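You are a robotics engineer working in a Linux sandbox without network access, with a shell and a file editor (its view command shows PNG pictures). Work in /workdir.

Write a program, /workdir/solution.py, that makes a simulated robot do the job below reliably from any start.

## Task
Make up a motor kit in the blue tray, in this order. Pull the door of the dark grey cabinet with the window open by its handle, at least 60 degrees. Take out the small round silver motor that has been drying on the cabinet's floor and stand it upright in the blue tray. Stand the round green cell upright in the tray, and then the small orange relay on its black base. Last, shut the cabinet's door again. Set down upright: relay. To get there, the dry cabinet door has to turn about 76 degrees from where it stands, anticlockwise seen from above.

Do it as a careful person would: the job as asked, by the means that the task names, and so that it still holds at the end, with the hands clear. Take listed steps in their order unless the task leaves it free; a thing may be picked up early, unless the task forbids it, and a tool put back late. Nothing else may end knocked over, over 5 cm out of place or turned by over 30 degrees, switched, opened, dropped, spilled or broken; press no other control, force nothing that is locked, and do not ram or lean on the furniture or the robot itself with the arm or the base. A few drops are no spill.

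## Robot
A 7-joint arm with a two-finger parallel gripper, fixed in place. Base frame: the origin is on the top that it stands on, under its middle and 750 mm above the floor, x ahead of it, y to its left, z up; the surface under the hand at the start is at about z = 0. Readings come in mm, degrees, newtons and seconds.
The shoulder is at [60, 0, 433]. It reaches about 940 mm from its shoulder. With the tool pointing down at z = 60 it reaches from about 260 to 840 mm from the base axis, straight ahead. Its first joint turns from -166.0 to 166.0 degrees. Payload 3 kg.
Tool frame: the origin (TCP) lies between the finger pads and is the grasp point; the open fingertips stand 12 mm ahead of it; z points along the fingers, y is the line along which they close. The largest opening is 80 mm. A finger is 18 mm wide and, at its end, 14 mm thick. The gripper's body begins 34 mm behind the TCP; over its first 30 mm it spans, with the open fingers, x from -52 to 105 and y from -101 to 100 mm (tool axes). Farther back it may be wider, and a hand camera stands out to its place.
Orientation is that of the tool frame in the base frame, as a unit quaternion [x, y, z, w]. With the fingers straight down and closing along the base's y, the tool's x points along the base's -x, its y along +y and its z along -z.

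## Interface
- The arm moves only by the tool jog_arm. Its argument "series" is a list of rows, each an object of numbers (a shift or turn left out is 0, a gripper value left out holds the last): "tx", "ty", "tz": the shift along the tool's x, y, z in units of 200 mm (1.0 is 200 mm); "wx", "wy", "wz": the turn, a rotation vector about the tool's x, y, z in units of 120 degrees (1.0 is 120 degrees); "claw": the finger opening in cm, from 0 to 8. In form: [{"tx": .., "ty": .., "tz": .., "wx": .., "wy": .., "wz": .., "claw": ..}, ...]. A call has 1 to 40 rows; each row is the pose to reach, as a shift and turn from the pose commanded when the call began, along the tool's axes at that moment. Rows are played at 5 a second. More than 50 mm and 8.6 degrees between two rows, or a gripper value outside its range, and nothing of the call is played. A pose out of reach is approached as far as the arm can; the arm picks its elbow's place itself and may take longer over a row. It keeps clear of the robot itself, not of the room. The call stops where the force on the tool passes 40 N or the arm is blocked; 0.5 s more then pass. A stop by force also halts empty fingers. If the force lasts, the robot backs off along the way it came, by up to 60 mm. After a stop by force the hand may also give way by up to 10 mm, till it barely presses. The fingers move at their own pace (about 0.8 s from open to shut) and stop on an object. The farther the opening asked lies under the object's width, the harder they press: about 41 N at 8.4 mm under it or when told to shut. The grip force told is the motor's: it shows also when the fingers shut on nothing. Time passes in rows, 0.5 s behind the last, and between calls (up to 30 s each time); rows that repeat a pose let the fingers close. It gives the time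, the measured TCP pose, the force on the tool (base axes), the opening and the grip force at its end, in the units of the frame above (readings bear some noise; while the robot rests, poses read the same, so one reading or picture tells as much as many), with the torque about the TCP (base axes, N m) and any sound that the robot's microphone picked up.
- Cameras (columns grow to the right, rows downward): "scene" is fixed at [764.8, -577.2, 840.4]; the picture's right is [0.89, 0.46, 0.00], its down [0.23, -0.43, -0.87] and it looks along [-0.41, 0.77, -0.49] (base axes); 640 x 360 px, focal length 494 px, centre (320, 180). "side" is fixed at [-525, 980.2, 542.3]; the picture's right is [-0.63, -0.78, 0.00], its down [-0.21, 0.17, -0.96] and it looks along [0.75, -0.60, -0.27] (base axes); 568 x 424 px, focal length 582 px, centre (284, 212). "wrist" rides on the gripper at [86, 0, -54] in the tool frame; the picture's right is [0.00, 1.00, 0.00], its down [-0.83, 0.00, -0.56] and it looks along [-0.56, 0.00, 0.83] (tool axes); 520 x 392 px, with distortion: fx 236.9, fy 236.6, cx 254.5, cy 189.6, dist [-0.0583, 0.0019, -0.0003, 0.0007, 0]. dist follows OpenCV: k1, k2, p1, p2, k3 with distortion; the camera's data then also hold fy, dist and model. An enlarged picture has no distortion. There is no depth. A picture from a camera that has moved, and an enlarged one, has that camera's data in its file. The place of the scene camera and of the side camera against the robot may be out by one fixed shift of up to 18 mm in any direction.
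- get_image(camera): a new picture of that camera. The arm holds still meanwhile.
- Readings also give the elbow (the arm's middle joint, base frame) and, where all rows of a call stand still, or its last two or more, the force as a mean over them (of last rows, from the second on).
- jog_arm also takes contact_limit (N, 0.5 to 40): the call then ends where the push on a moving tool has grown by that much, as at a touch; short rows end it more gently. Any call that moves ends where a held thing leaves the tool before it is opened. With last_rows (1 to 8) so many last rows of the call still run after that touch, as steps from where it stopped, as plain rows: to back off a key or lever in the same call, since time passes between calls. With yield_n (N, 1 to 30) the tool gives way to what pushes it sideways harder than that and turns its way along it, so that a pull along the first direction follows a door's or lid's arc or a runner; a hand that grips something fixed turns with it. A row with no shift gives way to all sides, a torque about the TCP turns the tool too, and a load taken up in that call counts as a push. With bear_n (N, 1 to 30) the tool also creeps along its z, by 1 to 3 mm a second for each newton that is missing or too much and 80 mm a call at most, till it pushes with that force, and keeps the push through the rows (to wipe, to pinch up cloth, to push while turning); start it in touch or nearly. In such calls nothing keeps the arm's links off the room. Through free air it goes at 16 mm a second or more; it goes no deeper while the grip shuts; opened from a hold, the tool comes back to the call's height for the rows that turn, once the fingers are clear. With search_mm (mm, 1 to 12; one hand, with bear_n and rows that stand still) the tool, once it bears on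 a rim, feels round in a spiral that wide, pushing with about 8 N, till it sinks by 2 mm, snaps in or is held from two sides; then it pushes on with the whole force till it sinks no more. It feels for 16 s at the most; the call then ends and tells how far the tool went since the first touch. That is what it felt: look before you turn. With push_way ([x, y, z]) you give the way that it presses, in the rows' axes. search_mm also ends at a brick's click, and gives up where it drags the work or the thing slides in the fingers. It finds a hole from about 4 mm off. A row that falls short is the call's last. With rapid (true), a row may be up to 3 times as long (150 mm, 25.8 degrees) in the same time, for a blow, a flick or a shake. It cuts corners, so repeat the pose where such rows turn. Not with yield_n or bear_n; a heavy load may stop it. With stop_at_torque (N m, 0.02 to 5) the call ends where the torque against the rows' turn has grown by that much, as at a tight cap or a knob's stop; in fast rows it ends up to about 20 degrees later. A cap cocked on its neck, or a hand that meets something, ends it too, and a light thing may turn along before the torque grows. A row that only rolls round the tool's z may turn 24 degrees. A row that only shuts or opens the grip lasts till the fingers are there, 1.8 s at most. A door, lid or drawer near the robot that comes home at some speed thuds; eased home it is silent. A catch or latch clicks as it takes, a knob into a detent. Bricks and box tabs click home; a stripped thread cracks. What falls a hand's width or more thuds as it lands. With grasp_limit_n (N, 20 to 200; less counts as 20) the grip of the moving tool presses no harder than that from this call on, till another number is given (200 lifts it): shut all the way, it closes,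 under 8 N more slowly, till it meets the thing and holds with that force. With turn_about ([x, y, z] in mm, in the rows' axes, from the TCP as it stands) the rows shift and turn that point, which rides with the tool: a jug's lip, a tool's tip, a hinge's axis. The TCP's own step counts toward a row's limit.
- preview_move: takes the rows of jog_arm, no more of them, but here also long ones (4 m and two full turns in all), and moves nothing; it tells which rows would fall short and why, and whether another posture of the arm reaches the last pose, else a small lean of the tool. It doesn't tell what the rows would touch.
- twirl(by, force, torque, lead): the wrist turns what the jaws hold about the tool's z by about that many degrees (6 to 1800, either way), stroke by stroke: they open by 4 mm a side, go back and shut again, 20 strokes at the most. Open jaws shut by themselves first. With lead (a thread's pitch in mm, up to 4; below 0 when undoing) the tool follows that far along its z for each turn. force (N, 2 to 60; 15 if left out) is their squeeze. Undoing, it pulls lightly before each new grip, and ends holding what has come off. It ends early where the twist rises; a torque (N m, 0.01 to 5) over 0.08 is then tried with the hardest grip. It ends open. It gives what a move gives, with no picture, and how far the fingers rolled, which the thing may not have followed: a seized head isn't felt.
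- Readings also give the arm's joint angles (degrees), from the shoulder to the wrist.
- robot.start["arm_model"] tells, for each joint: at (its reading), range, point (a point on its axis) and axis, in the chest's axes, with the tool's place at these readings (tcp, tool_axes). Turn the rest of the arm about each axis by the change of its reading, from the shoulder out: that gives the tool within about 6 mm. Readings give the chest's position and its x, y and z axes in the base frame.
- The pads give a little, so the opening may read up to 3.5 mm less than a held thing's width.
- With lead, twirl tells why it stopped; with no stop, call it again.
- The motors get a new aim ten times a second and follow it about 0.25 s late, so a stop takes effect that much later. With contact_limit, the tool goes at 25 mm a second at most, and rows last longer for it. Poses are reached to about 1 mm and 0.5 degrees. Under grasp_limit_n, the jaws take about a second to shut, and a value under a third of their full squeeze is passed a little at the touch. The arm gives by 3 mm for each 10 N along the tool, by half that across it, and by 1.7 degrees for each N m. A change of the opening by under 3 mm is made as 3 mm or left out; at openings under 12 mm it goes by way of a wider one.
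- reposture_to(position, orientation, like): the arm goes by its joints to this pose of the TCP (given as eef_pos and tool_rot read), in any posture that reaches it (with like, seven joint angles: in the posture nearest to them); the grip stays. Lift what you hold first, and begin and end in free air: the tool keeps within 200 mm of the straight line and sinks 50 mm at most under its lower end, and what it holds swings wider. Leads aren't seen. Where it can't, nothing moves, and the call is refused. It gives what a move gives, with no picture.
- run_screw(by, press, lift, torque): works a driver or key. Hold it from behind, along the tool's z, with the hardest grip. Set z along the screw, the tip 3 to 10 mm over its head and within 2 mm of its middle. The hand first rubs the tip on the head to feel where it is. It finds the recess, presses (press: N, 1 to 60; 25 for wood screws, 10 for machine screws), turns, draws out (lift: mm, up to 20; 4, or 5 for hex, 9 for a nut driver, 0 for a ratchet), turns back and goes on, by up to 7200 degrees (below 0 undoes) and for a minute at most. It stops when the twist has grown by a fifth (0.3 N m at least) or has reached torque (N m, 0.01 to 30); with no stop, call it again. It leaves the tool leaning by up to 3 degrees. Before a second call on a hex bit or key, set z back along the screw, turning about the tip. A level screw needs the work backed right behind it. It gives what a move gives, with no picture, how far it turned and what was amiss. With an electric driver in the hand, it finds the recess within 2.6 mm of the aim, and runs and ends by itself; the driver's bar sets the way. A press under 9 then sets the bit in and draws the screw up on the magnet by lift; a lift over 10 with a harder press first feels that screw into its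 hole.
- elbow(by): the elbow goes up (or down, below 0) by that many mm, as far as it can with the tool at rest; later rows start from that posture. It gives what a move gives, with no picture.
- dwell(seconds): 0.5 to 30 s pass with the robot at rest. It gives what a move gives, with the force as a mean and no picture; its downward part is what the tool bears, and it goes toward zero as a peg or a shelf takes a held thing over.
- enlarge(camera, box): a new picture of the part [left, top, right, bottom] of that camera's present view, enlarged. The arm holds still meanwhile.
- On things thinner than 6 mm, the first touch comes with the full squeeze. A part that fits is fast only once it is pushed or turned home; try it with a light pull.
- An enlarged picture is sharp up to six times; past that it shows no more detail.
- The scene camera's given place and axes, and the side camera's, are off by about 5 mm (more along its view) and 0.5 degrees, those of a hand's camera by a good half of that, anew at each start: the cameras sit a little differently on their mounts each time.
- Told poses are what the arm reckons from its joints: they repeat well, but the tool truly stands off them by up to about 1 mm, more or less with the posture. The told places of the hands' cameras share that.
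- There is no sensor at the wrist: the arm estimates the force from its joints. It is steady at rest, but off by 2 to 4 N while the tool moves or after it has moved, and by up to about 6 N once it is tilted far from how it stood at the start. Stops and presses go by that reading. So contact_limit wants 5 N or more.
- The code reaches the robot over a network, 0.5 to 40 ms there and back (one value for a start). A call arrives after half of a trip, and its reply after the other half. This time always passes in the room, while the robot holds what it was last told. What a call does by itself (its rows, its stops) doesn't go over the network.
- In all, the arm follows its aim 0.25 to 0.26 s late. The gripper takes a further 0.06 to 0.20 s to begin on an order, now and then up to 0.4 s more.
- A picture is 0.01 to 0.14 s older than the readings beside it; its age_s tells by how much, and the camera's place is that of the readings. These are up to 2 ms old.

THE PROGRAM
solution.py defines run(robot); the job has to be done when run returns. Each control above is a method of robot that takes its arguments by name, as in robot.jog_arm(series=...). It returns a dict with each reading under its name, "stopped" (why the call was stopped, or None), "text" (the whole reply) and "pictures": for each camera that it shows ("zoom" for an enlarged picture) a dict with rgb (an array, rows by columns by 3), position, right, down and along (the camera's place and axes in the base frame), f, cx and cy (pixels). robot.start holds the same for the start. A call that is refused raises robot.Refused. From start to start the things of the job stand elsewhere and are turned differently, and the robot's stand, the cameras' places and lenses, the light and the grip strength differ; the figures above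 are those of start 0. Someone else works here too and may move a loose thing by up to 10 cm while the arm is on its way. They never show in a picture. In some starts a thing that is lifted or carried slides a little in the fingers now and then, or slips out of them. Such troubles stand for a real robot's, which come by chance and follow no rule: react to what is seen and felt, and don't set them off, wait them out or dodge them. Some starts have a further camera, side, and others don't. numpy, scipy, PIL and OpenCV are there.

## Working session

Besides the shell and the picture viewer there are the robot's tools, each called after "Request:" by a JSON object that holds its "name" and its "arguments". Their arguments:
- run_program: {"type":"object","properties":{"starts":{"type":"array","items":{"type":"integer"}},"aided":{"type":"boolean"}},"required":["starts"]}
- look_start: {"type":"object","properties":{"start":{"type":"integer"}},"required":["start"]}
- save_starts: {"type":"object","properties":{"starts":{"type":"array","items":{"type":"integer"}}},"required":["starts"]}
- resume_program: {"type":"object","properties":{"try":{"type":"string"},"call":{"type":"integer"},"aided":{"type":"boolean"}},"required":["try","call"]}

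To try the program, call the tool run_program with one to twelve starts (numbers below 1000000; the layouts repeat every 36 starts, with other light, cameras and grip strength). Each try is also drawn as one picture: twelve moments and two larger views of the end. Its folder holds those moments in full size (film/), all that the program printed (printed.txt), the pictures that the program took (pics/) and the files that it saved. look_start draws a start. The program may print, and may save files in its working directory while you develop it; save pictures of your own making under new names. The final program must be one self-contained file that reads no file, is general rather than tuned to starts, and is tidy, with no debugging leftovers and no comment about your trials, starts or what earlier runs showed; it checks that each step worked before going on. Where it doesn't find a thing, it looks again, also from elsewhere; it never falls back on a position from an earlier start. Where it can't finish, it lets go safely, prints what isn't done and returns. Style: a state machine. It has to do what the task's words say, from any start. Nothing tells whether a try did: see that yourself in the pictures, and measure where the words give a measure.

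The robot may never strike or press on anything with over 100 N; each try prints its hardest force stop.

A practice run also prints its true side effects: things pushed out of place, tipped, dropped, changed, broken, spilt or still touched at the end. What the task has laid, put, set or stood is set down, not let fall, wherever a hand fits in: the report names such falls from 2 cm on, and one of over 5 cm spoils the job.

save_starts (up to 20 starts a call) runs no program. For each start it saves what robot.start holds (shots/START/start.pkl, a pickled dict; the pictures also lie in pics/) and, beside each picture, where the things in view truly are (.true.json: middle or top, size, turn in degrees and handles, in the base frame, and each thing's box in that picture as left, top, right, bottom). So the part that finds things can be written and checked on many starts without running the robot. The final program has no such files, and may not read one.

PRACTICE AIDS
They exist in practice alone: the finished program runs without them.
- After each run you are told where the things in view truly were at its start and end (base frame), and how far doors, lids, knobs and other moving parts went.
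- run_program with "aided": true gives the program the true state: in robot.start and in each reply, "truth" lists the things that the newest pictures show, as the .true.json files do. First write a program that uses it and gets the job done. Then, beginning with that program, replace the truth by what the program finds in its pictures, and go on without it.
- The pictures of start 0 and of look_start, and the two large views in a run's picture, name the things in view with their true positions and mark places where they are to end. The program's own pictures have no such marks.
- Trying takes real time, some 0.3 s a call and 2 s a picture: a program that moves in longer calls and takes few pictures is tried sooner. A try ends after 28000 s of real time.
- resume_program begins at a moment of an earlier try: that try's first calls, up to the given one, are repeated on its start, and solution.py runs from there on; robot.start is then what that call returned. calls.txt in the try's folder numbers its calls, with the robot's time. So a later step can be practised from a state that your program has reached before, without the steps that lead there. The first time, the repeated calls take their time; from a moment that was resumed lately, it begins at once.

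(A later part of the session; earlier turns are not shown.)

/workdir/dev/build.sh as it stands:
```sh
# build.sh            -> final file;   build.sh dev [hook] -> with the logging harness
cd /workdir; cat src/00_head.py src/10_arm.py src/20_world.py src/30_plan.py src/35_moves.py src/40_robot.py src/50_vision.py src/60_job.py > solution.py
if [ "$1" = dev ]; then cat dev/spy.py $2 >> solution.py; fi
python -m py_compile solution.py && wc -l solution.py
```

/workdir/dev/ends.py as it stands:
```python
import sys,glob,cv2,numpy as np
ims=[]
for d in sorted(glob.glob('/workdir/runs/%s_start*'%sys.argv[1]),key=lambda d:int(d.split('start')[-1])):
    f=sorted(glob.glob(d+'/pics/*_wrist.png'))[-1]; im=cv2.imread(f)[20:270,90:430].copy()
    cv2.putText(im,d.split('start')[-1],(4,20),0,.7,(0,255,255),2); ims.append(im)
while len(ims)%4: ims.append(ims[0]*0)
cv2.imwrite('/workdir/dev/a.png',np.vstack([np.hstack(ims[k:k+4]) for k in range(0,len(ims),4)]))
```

```bash
cd /workdir && sh dev/build.sh; cut -c1-200 runs/029_start11183/log.txt | head -70
```

```text
1931 solution.py
STATE carry cell w26 [ 0.  0. 31.] lean 30
1 jog_ 251.9 [346.7 373.6  80.2] [ 35.  36.  20. 130. -82.  41. -26.] F [-3.2, -0.3, 0.5] w 24.8 43.3   
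   truth cell with a tab [350.0, 372.0, 48.0] yaw -30.0 tilt 1 [23.0, 73.0]
2 PIC 0
   camera_correction [ 2.5 -2.3  1. ]
STATE set_down cell w26 [ 0.  0. 31.] lean 30
3 jog_ 255.9 [346.2 373.6  60.3] [ 36.  40.  19. 129. -84.  41. -24.] F [-0.3, -0.6, 2.2] w 24.8 42.8 stopped in row 16: the force on the tool changed by as much as was ask  
   truth damp motor [399.0, 389.0, 28.0] yaw 165.0 tilt 0 [3.0, 52.0]
   truth cell with a tab [349.0, 372.0, 28.0] yaw -30.0 tilt 0 [3.0, 53.0]
4 jog_ 257.0 [346.  373.7  63.6] [ 36.  39.  20. 129. -84.  41. -24.] F [0.0, 0.6, 0.2] w 24.8 42.9   
   truth cell with a tab [349.0, 372.0, 31.0] yaw -30.0 tilt 0 [6.0, 56.0]
5 jog_ 258.4 [345.9 373.7  60.3] [ 36.  40.  19. 129. -84.  41. -24.] F [0.5, -0.3, 2.2] w 24.8 42.4 stopped in row 4: the force on the tool changed by as much as was aske  
   truth cell with a tab [349.0, 372.0, 28.0] yaw -30.0 tilt 0 [3.0, 53.0]
6 jog_ 259.9 [346.3 373.3 106.4] [ 34.  32.  22. 133. -79.  41. -29.] F [-0.8, -1.1, -2.2] w 24.8 42.5   
   truth cell with a tab [349.0, 372.0, 74.0] yaw -30.0 tilt 0 [49.0, 99.0]
SETBACK the cell touched down 26 mm early
STATE recover cell w26 [ 0.  0. 31.] lean 30
7 jog_ 263.0 [319.9 386.4 158.6] [ 34.  24.  27. 137. -69.  44. -34.] F [0.2, 0.2, -1.5] w 24.8 43.0   
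   truth cell with a tab [323.0, 385.0, 126.0] yaw -30.0 tilt 0 [101.0, 151.0]
STATE carry cell w26 [ 0.  0. 31.] lean 30
8 jog_ 269.1 [391.6 333.8 106.3] [ 30.  34.  20. 128. -61.  48. -23.] F [-3.4, 1.3, 0.2] w 24.8 43.5   
   truth cell with a tab [393.0, 330.0, 72.0] yaw -60.0 tilt 1 [47.0, 97.0]
STATE set_down cell w26 [ 0.  0. 31.] lean 30
9 jog_ 276.0 [392.  334.9  62.6] [ 32.  41.  18. 125. -65.  46. -19.] F [-3.0, 0.1, 3.1] w 24.8 43.0 stopped in row 32: the force on the tool changed by as much as was ask  
   truth cell with a tab [394.0, 332.0, 28.0] yaw -60.0 tilt 1 [3.0, 54.0]
10 jog_ 277.1 [391.5 334.4  65.5] [ 32.  40.  18. 125. -64.  46. -19.] F [-1.4, 1.6, 0.0] w 24.8 43.0   
   truth cell with a tab [393.0, 331.0, 31.0] yaw -60.0 tilt 1 [6.0, 57.0]
11 jog_ 278.5 [391.9 334.8  62.4] [ 32.  40.  18. 125. -65.  46. -19.] F [-1.4, 1.0, 1.5] w 24.8 43.0 stopped in row 4: the force on the tool changed by as much as was aske  
   truth cell with a tab [394.0, 331.0, 28.0] yaw -60.0 tilt 1 [3.0, 54.0]
12 jog_ 279.6 [391.6 334.4  62.3] [ 32.  40.  18. 125. -65.  46. -19.] F [-1.8, 1.2, 1.5] w 39.7 0.0   
   truth cell with a tab [393.0, 330.0, 28.0] yaw -60.0 tilt 0 [3.0, 53.0]
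13 jog_ 281.5 [380.1 349.8 124.9] [ 31.  32.  22. 128. -57.  50. -24.] F [-0.5, -1.8, 0.8] w 39.7 0.0   
STATE check_kit cell 
14 repo 283.5 [399.3 386.2 163.4] [ 35.  25.  13. 129.  -9.  34.  11.] F [-2.1, 0.2, -2.1] w 39.7 0.0   dq 0.6
15 PIC 1
   find_tray 0.63 [383.  370.1   0. ] 49.3
   find_part cell 0.65 [391.9 329.4   3. ] 0.0; 0.37 [382.8 331.9  47.4] -8.0 LYING135; 0.30 [417.8 327.6  12.2] 173.5 LYING45
   cell_by_its_tab [391.9 329.4   3. ] 0
   find_part motor 0.49 [398.5 388.3   3. ] 0.0; -0.02 [361.5 396.4  16.4] 0.0 LYING90; -0.05 [411.8 400.   16.4] 221.5 LYING90
STATE locate relay 
16 repo 290.1 [327.  445.9 176.8] [ 38.  22.  20. 136.  39.  17. -32.] F [1.5, -2.7, -1.5] w 39.7 0.2   dq 1.0
17 repo 292.0 [271.4 395.6 167.1] [ 42.  20.  27. 143.  90.   1. -77.] F [0.3, 1.1, -1.4] w 39.7 0.2   dq 0.3
18 repo 293.8 [162.7 265.5 163.3] [  45.   17.   36.  151.  136.  -16. -117.] F [0.6, -0.4, 1.9] w 39.7 0.1   dq 4.2
19 PIC 2
   find_part relay 0.46 [164.5 268.1   0. ] 256.0; 0.46 [164.9 267.8   0. ] 74.5; 0.24 [385.9 185.4   0. ] 130.5
STATE pick relay 
20 jog_ 300.8 [162.6 265.6 163. ] [  44.   17.   36.  151.  136.  -16. -117.] F [0.5, -0.5, 2.0] w 39.7 0.0   
21 repo 304.7 [211.6 356.5 140.9] [  42.   20.   33.  152.   78.   -2. -130.] F [1.4, -0.5, -0.3] w 39.7 0.0   dq 1.2
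22 repo 306.7 [173.8 369.4 116.4] [  39.   24.   29.  152.   20.   13. -145.] F [0.1, -0.1, -1.3] w 39.7 0.1   dq 0.5
23 repo 308.8 [170.3 291.   86.7] [  34.   27.   26.  152.  -39.   28. -158.] F [-1.7, 0.1, 0.5] w 39.7 0.1   dq 1.9
24 PIC 3
   fit_part relay 0.65 [166.7 271.3   0. ] 256.0
25 jog_ 312.4 [166.4 271.7  20.7] [  42.   40.   15.  148.  -51.   21. -149.] F [-0.9, 1.3, -0.3] w 39.7 0.1   
26 jog_ 313.7 [166.5 271.7  20.7] [  42.   40.   15.  148.  -51.   21. -149.] F [-0.8, 1.2, -0.2] w 14.6 43.5   
   truth open relay [166.0, 269.0, 13.0] yaw -103.0 tilt 0 [0.0, 26.0]
27 jog_ 315.8 [168.2 277.   66.6] [  36.   31.   22.  152.  -45.   25. -154.] F [-0.3, -0.9, -0.6] w 14.6 42.9   
   truth open relay [168.0, 274.0, 59.0] yaw -103.0 tilt 1 [46.0, 72.0]
STATE carry relay w16 [ 0.   0.  20.9] lean 20
28 jog_ 321.7 [345.5 372.1  70.7] [  34.   37.   19.  130.  -68.   34. -206.] F [-0.6, 0.0, -0.9] w 14.6 43.1   
   truth open relay [348.0, 370.0, 62.0] yaw -41.0 tilt 3 [48.0, 75.0]
29 PIC 4
STATE set_down relay w16 [ 0.   0.  20.9] lean 20
30 jog_ 328.6 [344.8 373.   25.7] [  36.   45.   16.  125.  -73.   33. -202.] F [-1.2, -0.3, 1.0] w 14.6 42.7 stopped in row 32: the force on the tool changed by as much as was ask  
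   truth open relay [347.0, 371.0, 17.0] yaw -41.0 tilt 3 [3.0, 30.0]
31 jog_ 329.8 [345.3 372.6  29.3] [  36.   44.   16.  125.  -73.   33. -202.] F [-1.6, -0.1, -0.1] w 14.6 43.0   
   truth open relay [348.0, 371.0, 20.0] yaw -41.0 tilt 3 [7.0, 34.0]
32 jog_ 331.1 [345.2 372.6  25.7] [  36.   45.   16.  125.  -73.   33. -202.] F [-1.0, -0.6, 0.8] w 14.6 42.7 stopped in row 4: the force on the tool changed by as much as was aske  
   truth open relay [347.0, 371.0, 17.0] yaw -41.0 tilt 2 [3.0, 30.0]
33 jog_ 332.2 [345.1 372.6  25.6] [  36.   45.   16.  125.  -73.   33. -202.] F [-0.9, -0.8, 0.4] w 29.7 0.0   
   truth open relay [347.0, 371.0, 16.0] yaw -41.0 tilt 0 [3.0, 29.0]
```

```bash
cd /workdir && grep -c SPY solution.py; awk 'length>120' solution.py | wc -l; python -m pyflakes solution.py 2>&1 | head; cp solution.py old/solution_030.py; python -c "
L=[23,15,31,2,5,9,12,18,20,26,29,33]
print([36*(1500+37*i)+l for i,l in enumerate(L)])
L=[0,3,6,7,11,14,17,21,24,27,32,35]
print([36*(2500+41*i)+l for i,l in enumerate(L)])
L=[1,4,8,10,13,16,19,22,25,28,30,34]
print([36*(3500+43*i)+l for i,l in enumerate(L)])
"
```

```text
0
0
python3.13: No module named pyflakes
[54023, 55347, 56695, 57998, 59333, 60669, 62004, 63342, 64676, 66014, 67349, 68685]
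[90000, 91479, 92958, 94435, 95915, 97394, 98873, 100353, 101832, 103311, 104792, 106271]
[126001, 127552, 129104, 130654, 132205, 133756, 135307, 136858, 138409, 139960, 141510, 143062]
```

Request:
{"name": "run_program", "arguments": {"starts": [54023,55347,56695,57998,59333,60669,62004,63342,64676,66014,67349,68685], "aided": false}}

```text
start 54023: the program ran to its end; ended at 437 s after 152 calls; force stops 0; side effects: none; picture: runs/030_start54023/film.png
truly, at the start (base frame, mm): dry cabinet door middle [504.0, 445.0, 250.0], turned to 0.0 degrees (shut 0.0, open 92.0); damp motor middle [502.0, 502.0, 125.0], turned -135.0 degrees; blue board tray top [384.0, 371.0, 3.0], turned 49.0 degrees; cell with a tab middle [395.0, 84.0, 25.0], turned 171.0 degrees; open relay middle [165.0, 269.0, 13.0], turned -103.0 degrees; dry cabinet power switch middle [409.0, 543.0, 45.0], turned to -7.0 degrees (shut -7.0, open 7.0)
truly, at the end (base frame, mm): dry cabinet door middle [504.0, 445.0, 250.0], turned to 0.0 degrees (shut 0.0, open 92.0); damp motor middle [404.0, 388.0, 28.0], turned 173.0 degrees; blue board tray top [384.0, 372.0, 3.0], turned 49.0 degrees; cell with a tab middle [358.0, 391.0, 28.0], turned -33.0 degrees; open relay middle [353.0, 337.0, 16.0], turned -115.0 degrees; blue board tray middle [384.0, 372.0, 15.0], turned 49.0 degrees; dry cabinet power switch middle [409.0, 543.0, 45.0], turned to -7.0 degrees (shut -7.0, open 7.0); amplifier board middle [495.0, 269.0, 7.0], turned -135.0 degrees; salvage board middle [417.0, 191.0, 7.0], turned -135.0 degrees; dry cabinet middle [612.0, 548.0, 200.0], turned -45.0 degrees; sleeved cell pack middle [573.0, 205.0, 10.0], turned -135.0 degrees; power resistor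 middle [342.0, 117.0, 5.0], turned -139.0 degrees; washed board middle [488.0, 120.0, 1.0], turned -135.0 degrees; wire spool middle [689.0, 513.0, 307.0], turned -45.0 degrees; hot air station power switch middle [629.0, 88.0, 40.0], turned to -7.0 degrees (shut -7.0, open 7.0); hot air station heat knob middle [569.0, 34.0, 60.0], turned to 0.0 degrees (shut 0.0, open 120.0)
truly, parts that move: dry cabinet door turns from 0 (shut) to 92 (open) degrees: 0 at the start, 0 to 67.8 on the way, 0 at the end; dry cabinet power switch turns from -7 (shut) to 7 (open) degrees: -7 at the start, -7 to -7 on the way, -7 at the end; hot air station heat knob turns from 0 (shut) to 120 (open) degrees: 0 at the start, 0 to 0 on the way, 0 at the end; test jig clamp lid turns from 0 (shut) to 100 (open) degrees: -0 at the start, -0 to -0 on the way, -0 at the end; hot air station power switch turns from -7 (shut) to 7 (open) degrees: -7 at the start, -7 to -7 on the way, -7 at the end; soldering station heat knob turns from 0 (shut) to 120 (open) degrees: 0 at the start, 0 to 0 on the way, 0 at the end; power supply power switch turns from -7 (shut) to 7 (open) degrees: -7 at the start, -7 to -7 on the way, -7 at the end; power supply voltage knob turns from 0 (shut) to 180 (open) degrees: 0 at the start, 0 to 0 on the way, 0 at the end
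carry: what the jaws held has slipped
The kit stands in the tray and the door is shut.

start 55347: the program ran to its end; ended at 402 s after 145 calls; force stops 0; side effects: none; picture: runs/030_start55347/film.png
truly, at the start (base frame, mm): dry cabinet door middle [445.0, -504.0, 250.0], turned to 0.0 degrees (shut 0.0, open 92.0); damp motor middle [502.0, -502.0, 125.0], turned 135.0 degrees; blue board tray top [291.0, -172.0, 3.0], turned 33.0 degrees; cell with a tab middle [92.0, -274.0, 25.0], turned -13.0 degrees; open relay middle [103.0, -192.0, 13.0], turned 64.0 degrees; hot air wand middle [-18.0, -619.0, 225.0], turned 135.0 degrees; hot air wand lead middle [-73.0, -587.0, 119.0]; hot air station heat knob middle [34.0, -569.0, 60.0], turned to 0.0 degrees (shut 0.0, open 120.0); soldering iron middle [163.0, -803.0, 223.0], turned 135.0 degrees; hot air station middle [-11.0, -654.0, 100.0], turned 135.0 degrees; hot air station power switch middle [87.0, -630.0, 40.0], turned to -7.0 degrees (shut -7.0, open 7.0); power supply power switch middle [-103.0, -439.0, 40.0], turned to -7.0 degrees (shut -7.0, open 7.0); test jig clamp lid middle [-24.0, -306.0, 55.0], turned to -0.0 degrees (shut 0.0, open 100.0); washed board middle [120.0, -488.0, 1.0], turned 135.0 degrees; soldering iron lead middle [113.0, -773.0, 118.0]; power supply voltage knob middle [-147.0, -388.0, 52.0], turned to 0.0 degrees (shut 0.0, open 180.0)
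truly, at the end (base frame, mm): dry cabinet door middle [445.0, -504.0, 250.0], turned to 0.0 degrees (shut 0.0, open 92.0); damp motor middle [284.0, -209.0, 28.0], turned -84.0 degrees; blue board tray top [291.0, -172.0, 3.0], turned 33.0 degrees; cell with a tab middle [288.0, -168.0, 28.0], turned 40.0 degrees; open relay middle [327.0, -145.0, 16.0], turned -148.0 degrees; blue board tray middle [291.0, -172.0, 15.0], turned 33.0 degrees; power resistor middle [117.0, -343.0, 5.0], turned 131.0 degrees; salvage board middle [191.0, -417.0, 7.0], turned 135.0 degrees; dry cabinet power switch middle [543.0, -409.0, 45.0], turned to -7.0 degrees (shut -7.0, open 7.0); amplifier board middle [269.0, -495.0, 7.0], turned 135.0 degrees; test jig clamp lid middle [-24.0, -306.0, 55.0], turned to -0.0 degrees (shut 0.0, open 100.0); test jig middle [-28.0, -311.0, 20.0], turned 135.0 degrees; washed board middle [120.0, -488.0, 1.0], turned 135.0 degrees; lamp module middle [-57.0, -156.0, 4.0], turned 135.0 degrees; sleeved cell pack middle [205.0, -573.0, 10.0], turned 135.0 degrees
truly, parts that move: dry cabinet door turns from 0 (shut) to 92 (open) degrees: 0 at the start, 0 to 88.2 on the way, 0 at the end; hot air station heat knob turns from 0 (shut) to 120 (open) degrees: 0 at the start, 0 to 0 on the way, 0 at the end; hot air station power switch turns from -7 (shut) to 7 (open) degrees: -7 at the start, -7 to -7 on the way, -7 at the end; power supply power switch turns from -7 (shut) to 7 (open) degrees: -7 at the start, -7 to -7 on the way, -7 at the end; test jig clamp lid turns from 0 (shut) to 100 (open) degrees: -0 at the start, -0 to -0 on the way, -0 at the end; power supply voltage knob turns from 0 (shut) to 180 (open) degrees: 0 at the start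, 0 to 0 on the way, 0 at the end; dry cabinet power switch turns from -7 (shut) to 7 (open) degrees: -7 at the start, -7 to -7 on the way, -7 at the end; soldering station heat knob turns from 0 (shut) to 120 (open) degrees: 0 at the start, 0 to 0 on the way, 0 at the end
The kit stands in the tray and the door is shut.

start 56695: the program ran to its end; ended at 539 s after 201 calls; force stops 0; side effects: none; picture: runs/030_start56695/film.png
truly, at the start (base frame, mm): dry cabinet door middle [445.0, -504.0, 250.0], turned to 0.0 degrees (shut 0.0, open 92.0); damp motor middle [502.0, -502.0, 125.0], turned 135.0 degrees; blue board tray top [356.0, -382.0, 3.0], turned 42.0 degrees; cell with a tab middle [38.0, -247.0, 25.0], turned 19.0 degrees; open relay middle [491.0, -349.0, 13.0], turned 94.0 degrees
truly, at the end (base frame, mm): dry cabinet door middle [445.0, -504.0, 250.0], turned to 0.0 degrees (shut 0.0, open 92.0); damp motor middle [321.0, -414.0, 28.0], turned 79.0 degrees; blue board tray top [356.0, -382.0, 3.0], turned 42.0 degrees; cell with a tab middle [389.0, -352.0, 28.0], turned -21.0 degrees; open relay middle [354.0, -384.0, 16.0], turned -155.0 degrees; blue board tray middle [356.0, -382.0, 15.0], turned 42.0 degrees; dry cabinet power switch middle [543.0, -409.0, 45.0], turned to -7.0 degrees (shut -7.0, open 7.0); amplifier board middle [269.0, -495.0, 7.0], turned 135.0 degrees; salvage board middle [191.0, -417.0, 7.0], turned 135.0 degrees; sleeved cell pack middle [205.0, -573.0, 10.0], turned 135.0 degrees; dry cabinet middle [548.0, -612.0, 200.0], turned -135.0 degrees; power resistor middle [117.0, -343.0, 5.0], turned 131.0 degrees; washed board middle [120.0, -488.0, 1.0], turned 135.0 degrees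; circuit board middle [619.0, -583.0, 285.0], turned -135.0 degrees; soldering station heat knob middle [222.0, -757.0, 60.0], turned to 0.0 degrees (shut 0.0, open 120.0); brass wool pot middle [403.0, -785.0, 17.0], turned 135.0 degrees
truly, parts that move: dry cabinet door turns from 0 (shut) to 92 (open) degrees: 0 at the start, 0 to 76 on the way, 0 at the end; dry cabinet power switch turns from -7 (shut) to 7 (open) degrees: -7 at the start, -7 to -7 on the way, -7 at the end; hot air station heat knob turns from 0 (shut) to 120 (open) degrees: 0 at the start, 0 to 0 on the way, 0 at the end; test jig clamp lid turns from 0 (shut) to 100 (open) degrees: -0 at the start, -0 to -0 on the way, -0 at the end; soldering station heat knob turns from 0 (shut) to 120 (open) degrees: 0 at the start, 0 to 0 on the way, 0 at the end; soldering station power switch turns from -7 (shut) to 7 (open) degrees: -7 at the start, -7 to -7 on the way, -7 at the end; power supply voltage knob turns from 0 (shut) to 180 (open) degrees: 0 at the start, 0 to 0 on the way, 0 at the end; power supply power switch turns from -7 (shut) to 7 (open) degrees: -7 at the start, -7 to -7 on the way, -7 at the end
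pick: the motor is no longer where it was
carry: what the jaws held has slipped
The kit stands in the tray and the door is shut.

start 57998: the program ran to its end; ended at 336 s after 117 calls; force stops 0; side effects: none; picture: runs/030_start57998/film.png
truly, at the start (base frame, mm): dry cabinet door middle [504.0, 445.0, 250.0], turned to 0.0 degrees (shut 0.0, open 92.0); damp motor middle [502.0, 502.0, 125.0], turned -135.0 degrees; blue board tray top [341.0, 468.0, 3.0], turned -56.0 degrees; cell with a tab middle [241.0, 268.0, 25.0], turned -18.0 degrees; open relay middle [472.0, 362.0, 13.0], turned -159.0 degrees; hot air wand middle [619.0, -18.0, 225.0], turned -135.0 degrees; hot air wand lead middle [587.0, -73.0, 119.0]; hot air station heat knob middle [569.0, 34.0, 60.0], turned to 0.0 degrees (shut 0.0, open 120.0); test jig clamp lid middle [306.0, -23.0, 55.0], turned to -0.0 degrees (shut 0.0, open 100.0)
truly, at the end (base frame, mm): dry cabinet door middle [504.0, 445.0, 250.0], turned to 0.0 degrees (shut 0.0, open 92.0); damp motor middle [357.0, 451.0, 28.0], turned -176.0 degrees; blue board tray top [341.0, 468.0, 3.0], turned -56.0 degrees; cell with a tab middle [325.0, 432.0, 28.0], turned -41.0 degrees; open relay middle [324.0, 488.0, 16.0], turned 156.0 degrees; blue board tray middle [341.0, 468.0, 15.0], turned -56.0 degrees; dry cabinet power switch middle [409.0, 543.0, 45.0], turned to -7.0 degrees (shut -7.0, open 7.0); amplifier board middle [495.0, 269.0, 7.0], turned -135.0 degrees; dry cabinet middle [612.0, 548.0, 200.0], turned -45.0 degrees; salvage board middle [417.0, 191.0, 7.0], turned -135.0 degrees; power resistor middle [342.0, 117.0, 5.0], turned -139.0 degrees; sleeved cell pack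 middle [573.0, 205.0, 10.0], turned -135.0 degrees; wire spool middle [689.0, 513.0, 307.0], turned -45.0 degrees; washed board middle [488.0, 120.0, 1.0], turned -135.0 degrees
truly, parts that move: dry cabinet door turns from 0 (shut) to 92 (open) degrees: 0 at the start, 0 to 75.9 on the way, 0 at the end; hot air station heat knob turns from 0 (shut) to 120 (open) degrees: 0 at the start, 0 to 0 on the way, 0 at the end; test jig clamp lid turns from 0 (shut) to 100 (open) degrees: -0 at the start, -0 to -0 on the way, -0 at the end; dry cabinet power switch turns from -7 (shut) to 7 (open) degrees: -7 at the start, -7 to -7 on the way, -7 at the end; power supply power switch turns from -7 (shut) to 7 (open) degrees: -7 at the start, -7 to -7 on the way, -7 at the end; power supply voltage knob turns from 0 (shut) to 180 (open) degrees: 0 at the start, 0 to 0 on the way, 0 at the end; hot air station power switch turns from -7 (shut) to 7 (open) degrees: -7 at the start, -7 to -7 on the way, -7 at the end; soldering station heat knob turns from 0 (shut) to 120 (open) degrees: 0 at the start, 0 to 0 on the way, 0 at the end
The kit stands in the tray and the door is shut.

start 59333: the program ran to its end; ended at 367 s after 132 calls; force stops 0; side effects: none; picture: runs/030_start59333/film.png
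truly, at the start (base frame, mm): dry cabinet door middle [671.0, -42.0, 250.0], turned to 0.0 degrees (shut 0.0, open 92.0); damp motor middle [710.0, 0.0, 125.0], turned -180.0 degrees; blue board tray top [537.0, 79.0, 3.0], turned 55.0 degrees; cell with a tab middle [623.0, -101.0, 25.0], turned -112.0 degrees; open relay middle [276.0, 100.0, 13.0], turned 79.0 degrees; hot air wand middle [425.0, -450.0, 225.0], turned -180.0 degrees; test jig clamp lid middle [200.0, -233.0, 55.0], turned to -0.0 degrees (shut 0.0, open 100.0); hot air wand lead middle [364.0, -467.0, 119.0]
truly, at the end (base frame, mm): dry cabinet door middle [671.0, -42.0, 250.0], turned to 0.0 degrees (shut 0.0, open 92.0); damp motor middle [528.0, 62.0, 28.0], turned -148.0 degrees; blue board tray top [537.0, 79.0, 3.0], turned 56.0 degrees; cell with a tab middle [511.0, 96.0, 28.0], turned -132.0 degrees; open relay middle [573.0, 82.0, 16.0], turned 160.0 degrees; blue board tray middle [537.0, 79.0, 15.0], turned 56.0 degrees; dry cabinet power switch middle [673.0, 95.0, 45.0], turned to -7.0 degrees (shut -7.0, open 7.0); amplifier board middle [540.0, -160.0, 7.0], turned 180.0 degrees; salvage board middle [430.0, -160.0, 7.0], turned 180.0 degrees; dry cabinet middle [820.0, -45.0, 200.0], turned -90.0 degrees; power resistor middle [325.0, -160.0, 5.0], turned 176.0 degrees; sleeved cell pack middle [550.0, -260.0, 10.0], turned 180.0 degrees; washed board middle [430.0, -260.0, 1.0], turned 180.0 degrees; wire spool middle [850.0, -125.0, 307.0], turned -90.0 degrees
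truly, parts that move: dry cabinet door turns from 0 (shut) to 92 (open) degrees: 0 at the start, 0 to 83.8 on the way, 0 at the end; test jig clamp lid turns from 0 (shut) to 100 (open) degrees: -0 at the start, -0 to -0 on the way, -0 at the end; dry cabinet power switch turns from -7 (shut) to 7 (open) degrees: -7 at the start, -7 to -7 on the way, -7 at the end; hot air station heat knob turns from 0 (shut) to 120 (open) degrees: 0 at the start, 0 to 0 on the way, 0 at the end; power supply power switch turns from -7 (shut) to 7 (open) degrees: -7 at the start, -7 to -7 on the way, -7 at the end; hot air station power switch turns from -7 (shut) to 7 (open) degrees: -7 at the start, -7 to -7 on the way, -7 at the end; soldering station heat knob turns from 0 (shut) to 120 (open) degrees: 0 at the start, 0 to 0 on the way, 0 at the end; soldering station power switch turns from -7 (shut) to 7 (open) degrees: -7 at the start, -7 to -7 on the way, -7 at the end
The kit stands in the tray and the door is shut.

start 60669: the program ran to its end; ended at 429 s after 163 calls; force stops 0; side effects: none; picture: runs/030_start60669/film.png
truly, at the start (base frame, mm): dry cabinet door middle [575.0, 515.0, 250.0], turned to 0.0 degrees (shut 0.0, open 92.0); damp motor middle [573.0, 573.0, 125.0], turned -135.0 degrees; blue board tray top [377.0, 494.0, 3.0], turned -35.0 degrees; cell with a tab middle [329.0, 142.0, 25.0], turned -25.0 degrees; open relay middle [264.0, 245.0, 13.0], turned -6.0 degrees
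truly, at the end (base frame, mm): dry cabinet door middle [575.0, 515.0, 250.0], turned to 0.0 degrees (shut 0.0, open 92.0); damp motor middle [357.0, 509.0, 28.0], turned -67.0 degrees; blue board tray top [377.0, 494.0, 3.0], turned -35.0 degrees; cell with a tab middle [379.0, 456.0, 28.0], turned 44.0 degrees; open relay middle [414.0, 506.0, 16.0], turned 37.0 degrees; blue board tray middle [377.0, 494.0, 15.0], turned -35.0 degrees; dry cabinet power switch middle [480.0, 614.0, 45.0], turned to -7.0 degrees (shut -7.0, open 7.0); amplifier board middle [566.0, 339.0, 7.0], turned -135.0 degrees; salvage board middle [488.0, 262.0, 7.0], turned -135.0 degrees; dry cabinet middle [682.0, 619.0, 200.0], turned -45.0 degrees; power resistor middle [413.0, 187.0, 5.0], turned -139.0 degrees; wire spool middle [760.0, 583.0, 307.0], turned -45.0 degrees; sleeved cell pack middle [643.0, 276.0, 10.0], turned -135.0 degrees; washed board middle [559.0, 191.0, 1.0], turned -135.0 degrees
truly, parts that move: dry cabinet door turns from 0 (shut) to 92 (open) degrees: 0 at the start, 0 to 76 on the way, 0 at the end; dry cabinet power switch turns from -7 (shut) to 7 (open) degrees: -7 at the start, -7 to -7 on the way, -7 at the end; hot air station heat knob turns from 0 (shut) to 120 (open) degrees: 0 at the start, 0 to 0 on the way, 0 at the end; test jig clamp lid turns from 0 (shut) to 100 (open) degrees: -0 at the start, -0 to -0 on the way, -0 at the end; hot air station power switch turns from -7 (shut) to 7 (open) degrees: -7 at the start, -7 to -7 on the way, -7 at the end; power supply power switch turns from -7 (shut) to 7 (open) degrees: -7 at the start, -7 to -7 on the way, -7 at the end; power supply voltage knob turns from 0 (shut) to 180 (open) degrees: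 0 at the start, 0 to 0 on the way, 0 at the end; soldering station heat knob turns from 0 (shut) to 120 (open) degrees: 0 at the start, 0 to 0 on the way, 0 at the end
pick: what the jaws held has slipped
The kit stands in the tray and the door is shut.

start 62004: the program ran to its end; ended at 371 s after 136 calls; force stops 0; side effects: none; picture: runs/030_start62004/film.png
truly, at the start (base frame, mm): dry cabinet door middle [515.0, -575.0, 250.0], turned to 0.0 degrees (shut 0.0, open 92.0); damp motor middle [573.0, -573.0, 125.0], turned 135.0 degrees; blue board tray top [508.0, -406.0, 3.0], turned -113.0 degrees; cell with a tab middle [407.0, -527.0, 25.0], turned 42.0 degrees; open relay middle [260.0, -142.0, 13.0], turned -49.0 degrees
truly, at the end (base frame, mm): dry cabinet door middle [515.0, -575.0, 250.0], turned to 0.0 degrees (shut 0.0, open 92.0); damp motor middle [497.0, -425.0, 28.0], turned 143.0 degrees; blue board tray top [508.0, -406.0, 3.0], turned -113.0 degrees; cell with a tab middle [490.0, -375.0, 28.0], turned 105.0 degrees; open relay middle [525.0, -364.0, 16.0], turned 52.0 degrees; blue board tray middle [508.0, -406.0, 15.0], turned -113.0 degrees; dry cabinet power switch middle [614.0, -480.0, 45.0], turned to -7.0 degrees (shut -7.0, open 7.0); amplifier board middle [339.0, -566.0, 7.0], turned 135.0 degrees; salvage board middle [262.0, -488.0, 7.0], turned 135.0 degrees; power resistor middle [187.0, -413.0, 5.0], turned 131.0 degrees; dry cabinet middle [619.0, -682.0, 200.0], turned -135.0 degrees; wire spool middle [583.0, -760.0, 307.0], turned -135.0 degrees; sleeved cell pack middle [276.0, -643.0, 10.0], turned 135.0 degrees; washed board middle [191.0, -559.0, 1.0], turned 135.0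 degrees
truly, parts that move: dry cabinet door turns from 0 (shut) to 92 (open) degrees: 0 at the start, 0 to 76.8 on the way, 0 at the end; dry cabinet power switch turns from -7 (shut) to 7 (open) degrees: -7 at the start, -7 to -7 on the way, -7 at the end; hot air station heat knob turns from 0 (shut) to 120 (open) degrees: 0 at the start, 0 to 0 on the way, 0 at the end; test jig clamp lid turns from 0 (shut) to 100 (open) degrees: -0 at the start, -0 to -0 on the way, -0 at the end; power supply power switch turns from -7 (shut) to 7 (open) degrees: -7 at the start, -7 to -7 on the way, -7 at the end; power supply voltage knob turns from 0 (shut) to 180 (open) degrees: 0 at the start, 0 to 0 on the way, 0 at the end; hot air station power switch turns from -7 (shut) to 7 (open) degrees: -7 at the start, -7 to -7 on the way, -7 at the end; soldering station heat knob turns from 0 (shut) to 120 (open) degrees: 0 at the start, 0 to 0 on the way, 0 at the end
pick: the relay is no longer where it was
The kit stands in the tray and the door is shut.

start 63342: the program ran to its end; ended at 540 s after 185 calls; force stops 0; side effects: none; picture: runs/030_start63342/film.png
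truly, at the start (base frame, mm): dry cabinet door middle [504.0, 445.0, 250.0], turned to 0.0 degrees (shut 0.0, open 92.0); damp motor middle [502.0, 502.0, 125.0], turned -135.0 degrees; blue board tray top [312.0, 401.0, 3.0], turned -65.0 degrees; cell with a tab middle [412.0, 467.0, 25.0], turned -22.0 degrees; open relay middle [364.0, 223.0, 13.0], turned -26.0 degrees; hot air wand middle [619.0, -18.0, 225.0], turned -135.0 degrees; hot air wand lead middle [587.0, -73.0, 119.0]; hot air station heat knob middle [569.0, 34.0, 60.0], turned to 0.0 degrees (shut 0.0, open 120.0); soldering iron middle [803.0, 163.0, 223.0], turned -135.0 degrees; test jig clamp lid middle [306.0, -23.0, 55.0], turned to -0.0 degrees (shut 0.0, open 100.0)
truly, at the end (base frame, mm): dry cabinet door middle [504.0, 445.0, 250.0], turned to 0.0 degrees (shut 0.0, open 92.0); damp motor middle [292.0, 444.0, 28.0], turned 74.0 degrees; blue board tray top [312.0, 401.0, 3.0], turned -65.0 degrees; cell with a tab middle [285.0, 389.0, 28.0], turned -36.0 degrees; open relay middle [348.0, 394.0, 16.0], turned -168.0 degrees; blue board tray middle [312.0, 401.0, 15.0], turned -65.0 degrees; dry cabinet power switch middle [409.0, 543.0, 45.0], turned to -7.0 degrees (shut -7.0, open 7.0); amplifier board middle [495.0, 269.0, 7.0], turned -135.0 degrees; salvage board middle [417.0, 191.0, 7.0], turned -135.0 degrees; dry cabinet middle [612.0, 548.0, 200.0], turned -45.0 degrees; power resistor middle [343.0, 117.0, 5.0], turned -139.0 degrees; sleeved cell pack middle [573.0, 205.0, 10.0], turned -135.0 degrees; washed board middle [488.0, 120.0, 1.0], turned -135.0 degrees; wire spool middle [689.0, 513.0, 307.0], turned -45.0 degrees
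truly, parts that move: dry cabinet door turns from 0 (shut) to 92 (open) degrees: 0 at the start, 0 to 76.3 on the way, 0 at the end; hot air station heat knob turns from 0 (shut) to 120 (open) degrees: 0 at the start, 0 to 0 on the way, 0 at the end; test jig clamp lid turns from 0 (shut) to 100 (open) degrees: -0 at the start, -0 to -0 on the way, -0 at the end; hot air station power switch turns from -7 (shut) to 7 (open) degrees: -7 at the start, -7 to -7 on the way, -7 at the end; dry cabinet power switch turns from -7 (shut) to 7 (open) degrees: -7 at the start, -7 to -7 on the way, -7 at the end; power supply power switch turns from -7 (shut) to 7 (open) degrees: -7 at the start, -7 to -7 on the way, -7 at the end; power supply voltage knob turns from 0 (shut) to 180 (open) degrees: 0 at the start, 0 to 0 on the way, 0 at the end; soldering station heat knob turns from 0 (shut) to 120 (open) degrees: 0 at the start, 0 to 0 on the way, 0 at the end
pick: the motor is no longer where it was
carry: what the jaws held has slipped
carry: what the jaws held has slipped
The kit stands in the tray and the door is shut.

start 64676: the program ran to its end; ended at 366 s after 136 calls; force stops 0; side effects: none; picture: runs/030_start64676/film.png
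truly, at the start (base frame, mm): dry cabinet door middle [515.0, -575.0, 250.0], turned to 0.0 degrees (shut 0.0, open 92.0); damp motor middle [573.0, -573.0, 125.0], turned 135.0 degrees; blue board tray top [469.0, -395.0, 3.0], turned -55.0 degrees; cell with a tab middle [210.0, -245.0, 25.0], turned 161.0 degrees; open relay middle [319.0, -435.0, 13.0], turned -100.0 degrees; blue board tray middle [469.0, -395.0, 15.0], turned -55.0 degrees
truly, at the end (base frame, mm): dry cabinet door middle [515.0, -575.0, 250.0], turned to 0.0 degrees (shut 0.0, open 92.0); damp motor middle [457.0, -375.0, 28.0], turned 79.0 degrees; blue board tray top [469.0, -396.0, 3.0], turned -55.0 degrees; cell with a tab middle [445.0, -412.0, 28.0], turned 72.0 degrees; open relay middle [506.0, -397.0, 16.0], turned -145.0 degrees; blue board tray middle [469.0, -396.0, 15.0], turned -55.0 degrees; dry cabinet power switch middle [614.0, -480.0, 45.0], turned to -7.0 degrees (shut -7.0, open 7.0); amplifier board middle [339.0, -566.0, 7.0], turned 135.0 degrees; salvage board middle [262.0, -488.0, 7.0], turned 135.0 degrees; dry cabinet middle [619.0, -682.0, 200.0], turned -135.0 degrees; power resistor middle [187.0, -413.0, 5.0], turned 131.0 degrees; sleeved cell pack middle [276.0, -643.0, 10.0], turned 135.0 degrees; washed board middle [191.0, -559.0, 1.0], turned 135.0 degrees
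truly, parts that move: dry cabinet door turns from 0 (shut) to 92 (open) degrees: 0 at the start, 0 to 76.4 on the way, 0 at the end; dry cabinet power switch turns from -7 (shut) to 7 (open) degrees: -7 at the start, -7 to -7 on the way, -7 at the end; hot air station heat knob turns from 0 (shut) to 120 (open) degrees: 0 at the start, 0 to 0 on the way, 0 at the end; test jig clamp lid turns from 0 (shut) to 100 (open) degrees: -0 at the start, -0 to -0 on the way, -0 at the end; power supply power switch turns from -7 (shut) to 7 (open) degrees: -7 at the start, -7 to -7 on the way, -7 at the end; power supply voltage knob turns from 0 (shut) to 180 (open) degrees: 0 at the start, 0 to 0 on the way, 0 at the end; hot air station power switch turns from -7 (shut) to 7 (open) degrees: -7 at the start, -7 to -7 on the way, -7 at the end; soldering station heat knob turns from 0 (shut) to 120 (open) degrees: 0 at the start, 0 to 0 on the way, 0 at the end
pick: the relay is no longer where it was
The kit stands in the tray and the door is shut.

start 66014: the program ran to its end; ended at 337 s after 124 calls; force stops 0; side effects: none; picture: runs/030_start66014/film.png
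truly, at the start (base frame, mm): dry cabinet door middle [574.0, 516.0, 250.0], turned to 0.0 degrees (shut 0.0, open 92.0); damp motor middle [573.0, 573.0, 125.0], turned -135.0 degrees; blue board tray top [393.0, 451.0, 3.0], turned -44.0 degrees; cell with a tab middle [280.0, 218.0, 25.0], turned 92.0 degrees; open relay middle [217.0, 327.0, 13.0], turned 118.0 degrees
truly, at the end (base frame, mm): dry cabinet door middle [574.0, 516.0, 250.0], turned to 0.0 degrees (shut 0.0, open 92.0); damp motor middle [408.0, 435.0, 28.0], turned -168.0 degrees; blue board tray top [393.0, 451.0, 3.0], turned -44.0 degrees; cell with a tab middle [356.0, 445.0, 28.0], turned -156.0 degrees; open relay middle [399.0, 490.0, 16.0], turned 60.0 degrees; blue board tray middle [393.0, 451.0, 15.0], turned -44.0 degrees; dry cabinet power switch middle [479.0, 614.0, 45.0], turned to -7.0 degrees (shut -7.0, open 7.0); amplifier board middle [566.0, 340.0, 7.0], turned -135.0 degrees; salvage board middle [488.0, 262.0, 7.0], turned -135.0 degrees; power resistor middle [413.0, 187.0, 5.0], turned -139.0 degrees; dry cabinet middle [682.0, 619.0, 200.0], turned -45.0 degrees; sleeved cell pack middle [643.0, 276.0, 10.0], turned -135.0 degrees; circuit board middle [654.0, 690.0, 285.0], turned -45.0 degrees; washed board middle [559.0, 191.0, 1.0], turned -135.0 degrees; wire spool middle [760.0, 584.0, 307.0], turned -45.0 degrees; test jig clamp lid middle [377.0, 47.0, 55.0], turned to -0.0 degrees (shut 0.0, open 100.0)
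truly, parts that move: dry cabinet door turns from 0 (shut) to 92 (open) degrees: 0 at the start, 0 to 76.1 on the way, 0 at the end; dry cabinet power switch turns from -7 (shut) to 7 (open) degrees: -7 at the start, -7 to -7 on the way, -7 at the end; test jig clamp lid turns from 0 (shut) to 100 (open) degrees: -0 at the start, -0 to -0 on the way, -0 at the end; hot air station heat knob turns from 0 (shut) to 120 (open) degrees: 0 at the start, 0 to 0 on the way, 0 at the end; power supply power switch turns from -7 (shut) to 7 (open) degrees: -7 at the start, -7 to -7 on the way, -7 at the end; power supply voltage knob turns from 0 (shut) to 180 (open) degrees: 0 at the start, 0 to 0 on the way, 0 at the end; hot air station power switch turns from -7 (shut) to 7 (open) degrees: -7 at the start, -7 to -7 on the way, -7 at the end; soldering station heat knob turns from 0 (shut) to 120 (open) degrees: 0 at the start, 0 to 0 on the way, 0 at the end
The kit stands in the tray and the door is shut.

start 67349: the program ran to its end; ended at 328 s after 121 calls; force stops 0; side effects: none; picture: runs/030_start67349/film.png
truly, at the start (base frame, mm): dry cabinet door middle [574.0, 516.0, 250.0], turned to 0.0 degrees (shut 0.0, open 92.0); damp motor middle [573.0, 573.0, 125.0], turned -135.0 degrees; blue board tray top [429.0, 541.0, 3.0], turned 147.0 degrees; cell with a tab middle [345.0, 464.0, 25.0], turned 161.0 degrees; open relay middle [258.0, 169.0, 13.0], turned 54.0 degrees
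truly, at the end (base frame, mm): dry cabinet door middle [574.0, 516.0, 250.0], turned to 0.0 degrees (shut 0.0, open 92.0); damp motor middle [446.0, 528.0, 28.0], turned -137.0 degrees; blue board tray top [430.0, 542.0, 3.0], turned 147.0 degrees; cell with a tab middle [445.0, 569.0, 28.0], turned 162.0 degrees; open relay middle [393.0, 531.0, 16.0], turned -125.0 degrees; blue board tray middle [430.0, 542.0, 15.0], turned 147.0 degrees; dry cabinet power switch middle [479.0, 614.0, 45.0], turned to -7.0 degrees (shut -7.0, open 7.0); amplifier board middle [566.0, 340.0, 7.0], turned -135.0 degrees; dry cabinet middle [682.0, 619.0, 200.0], turned -45.0 degrees; circuit board middle [654.0, 690.0, 285.0], turned -45.0 degrees; salvage board middle [488.0, 262.0, 7.0], turned -135.0 degrees; sleeved cell pack middle [643.0, 276.0, 10.0], turned -135.0 degrees; power resistor middle [413.0, 187.0, 5.0], turned -139.0 degrees; washed board middle [559.0, 191.0, 1.0], turned -135.0 degrees
truly, parts that move: dry cabinet door turns from 0 (shut) to 92 (open) degrees: 0 at the start, 0 to 76.3 on the way, 0 at the end; dry cabinet power switch turns from -7 (shut) to 7 (open) degrees: -7 at the start, -7 to -7 on the way, -7 at the end; hot air station heat knob turns from 0 (shut) to 120 (open) degrees: 0 at the start, 0 to 0 on the way, 0 at the end; test jig clamp lid turns from 0 (shut) to 100 (open) degrees: -0 at the start, -0 to -0 on the way, -0 at the end; soldering station heat knob turns from 0 (shut) to 120 (open) degrees: 0 at the start, 0 to 0 on the way, 0 at the end; power supply voltage knob turns from 0 (shut) to 180 (open) degrees: 0 at the start, 0 to 0 on the way, 0 at the end
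The kit stands in the tray and the door is shut.

start 68685: the program ran to its end; ended at 367 s after 129 calls; force stops 0; side effects: none; picture: runs/030_start68685/film.png
truly, at the start (base frame, mm): dry cabinet door middle [721.0, -42.0, 250.0], turned to 0.0 degrees (shut 0.0, open 92.0); damp motor middle [760.0, 0.0, 125.0], turned 180.0 degrees; blue board tray top [510.0, 56.0, 3.0], turned 177.0 degrees; cell with a tab middle [496.0, -95.0, 25.0], turned -174.0 degrees; open relay middle [245.0, 93.0, 13.0], turned 107.0 degrees; blue board tray middle [510.0, 56.0, 15.0], turned 177.0 degrees
truly, at the end (base frame, mm): dry cabinet door middle [721.0, -42.0, 250.0], turned to 0.0 degrees (shut 0.0, open 92.0); damp motor middle [533.0, 56.0, 28.0], turned 108.0 degrees; blue board tray top [510.0, 56.0, 3.0], turned 177.0 degrees; cell with a tab middle [488.0, 87.0, 28.0], turned -163.0 degrees; open relay middle [485.0, 27.0, 16.0], turned 85.0 degrees; blue board tray middle [510.0, 56.0, 15.0], turned 177.0 degrees; dry cabinet power switch middle [723.0, 95.0, 45.0], turned to -7.0 degrees (shut -7.0, open 7.0); amplifier board middle [590.0, -160.0, 7.0], turned 180.0 degrees; salvage board middle [480.0, -160.0, 7.0], turned 180.0 degrees; power resistor middle [375.0, -160.0, 5.0], turned 176.0 degrees; sleeved cell pack middle [600.0, -260.0, 10.0], turned 180.0 degrees; washed board middle [480.0, -260.0, 1.0], turned 180.0 degrees; dry cabinet middle [870.0, -45.0, 200.0], turned -90.0 degrees; test jig clamp lid middle [250.0, -233.0, 55.0], turned to -0.0 degrees (shut 0.0, open 100.0); test jig middle [250.0, -240.0, 20.0], turned 180.0 degrees; wire spool middle [900.0, -125.0, 307.0], turned -90.0 degrees
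truly, parts that move: dry cabinet door turns from 0 (shut) to 92 (open) degrees: 0 at the start, 0 to 76.3 on the way, 0 at the end; dry cabinet power switch turns from -7 (shut) to 7 (open) degrees: -7 at the start, -7 to -7 on the way, -7 at the end; hot air station heat knob turns from 0 (shut) to 120 (open) degrees: 0 at the start, 0 to 0 on the way, 0 at the end; test jig clamp lid turns from 0 (shut) to 100 (open) degrees: -0 at the start, -0 to -0 on the way, -0 at the end; hot air station power switch turns from -7 (shut) to 7 (open) degrees: -7 at the start, -7 to -7 on the way, -7 at the end; power supply power switch turns from -7 (shut) to 7 (open) degrees: -7 at the start, -7 to -7 on the way, -7 at the end; power supply voltage knob turns from 0 (shut) to 180 (open) degrees: 0 at the start, 0 to 0 on the way, 0 at the end; soldering station heat knob turns from 0 (shut) to 120 (open) degrees: 0 at the start, 0 to 0 on the way, 0 at the end
The kit stands in the tray and the door is shut.
```

```bash
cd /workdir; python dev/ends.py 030
```

```text
(no output)
```

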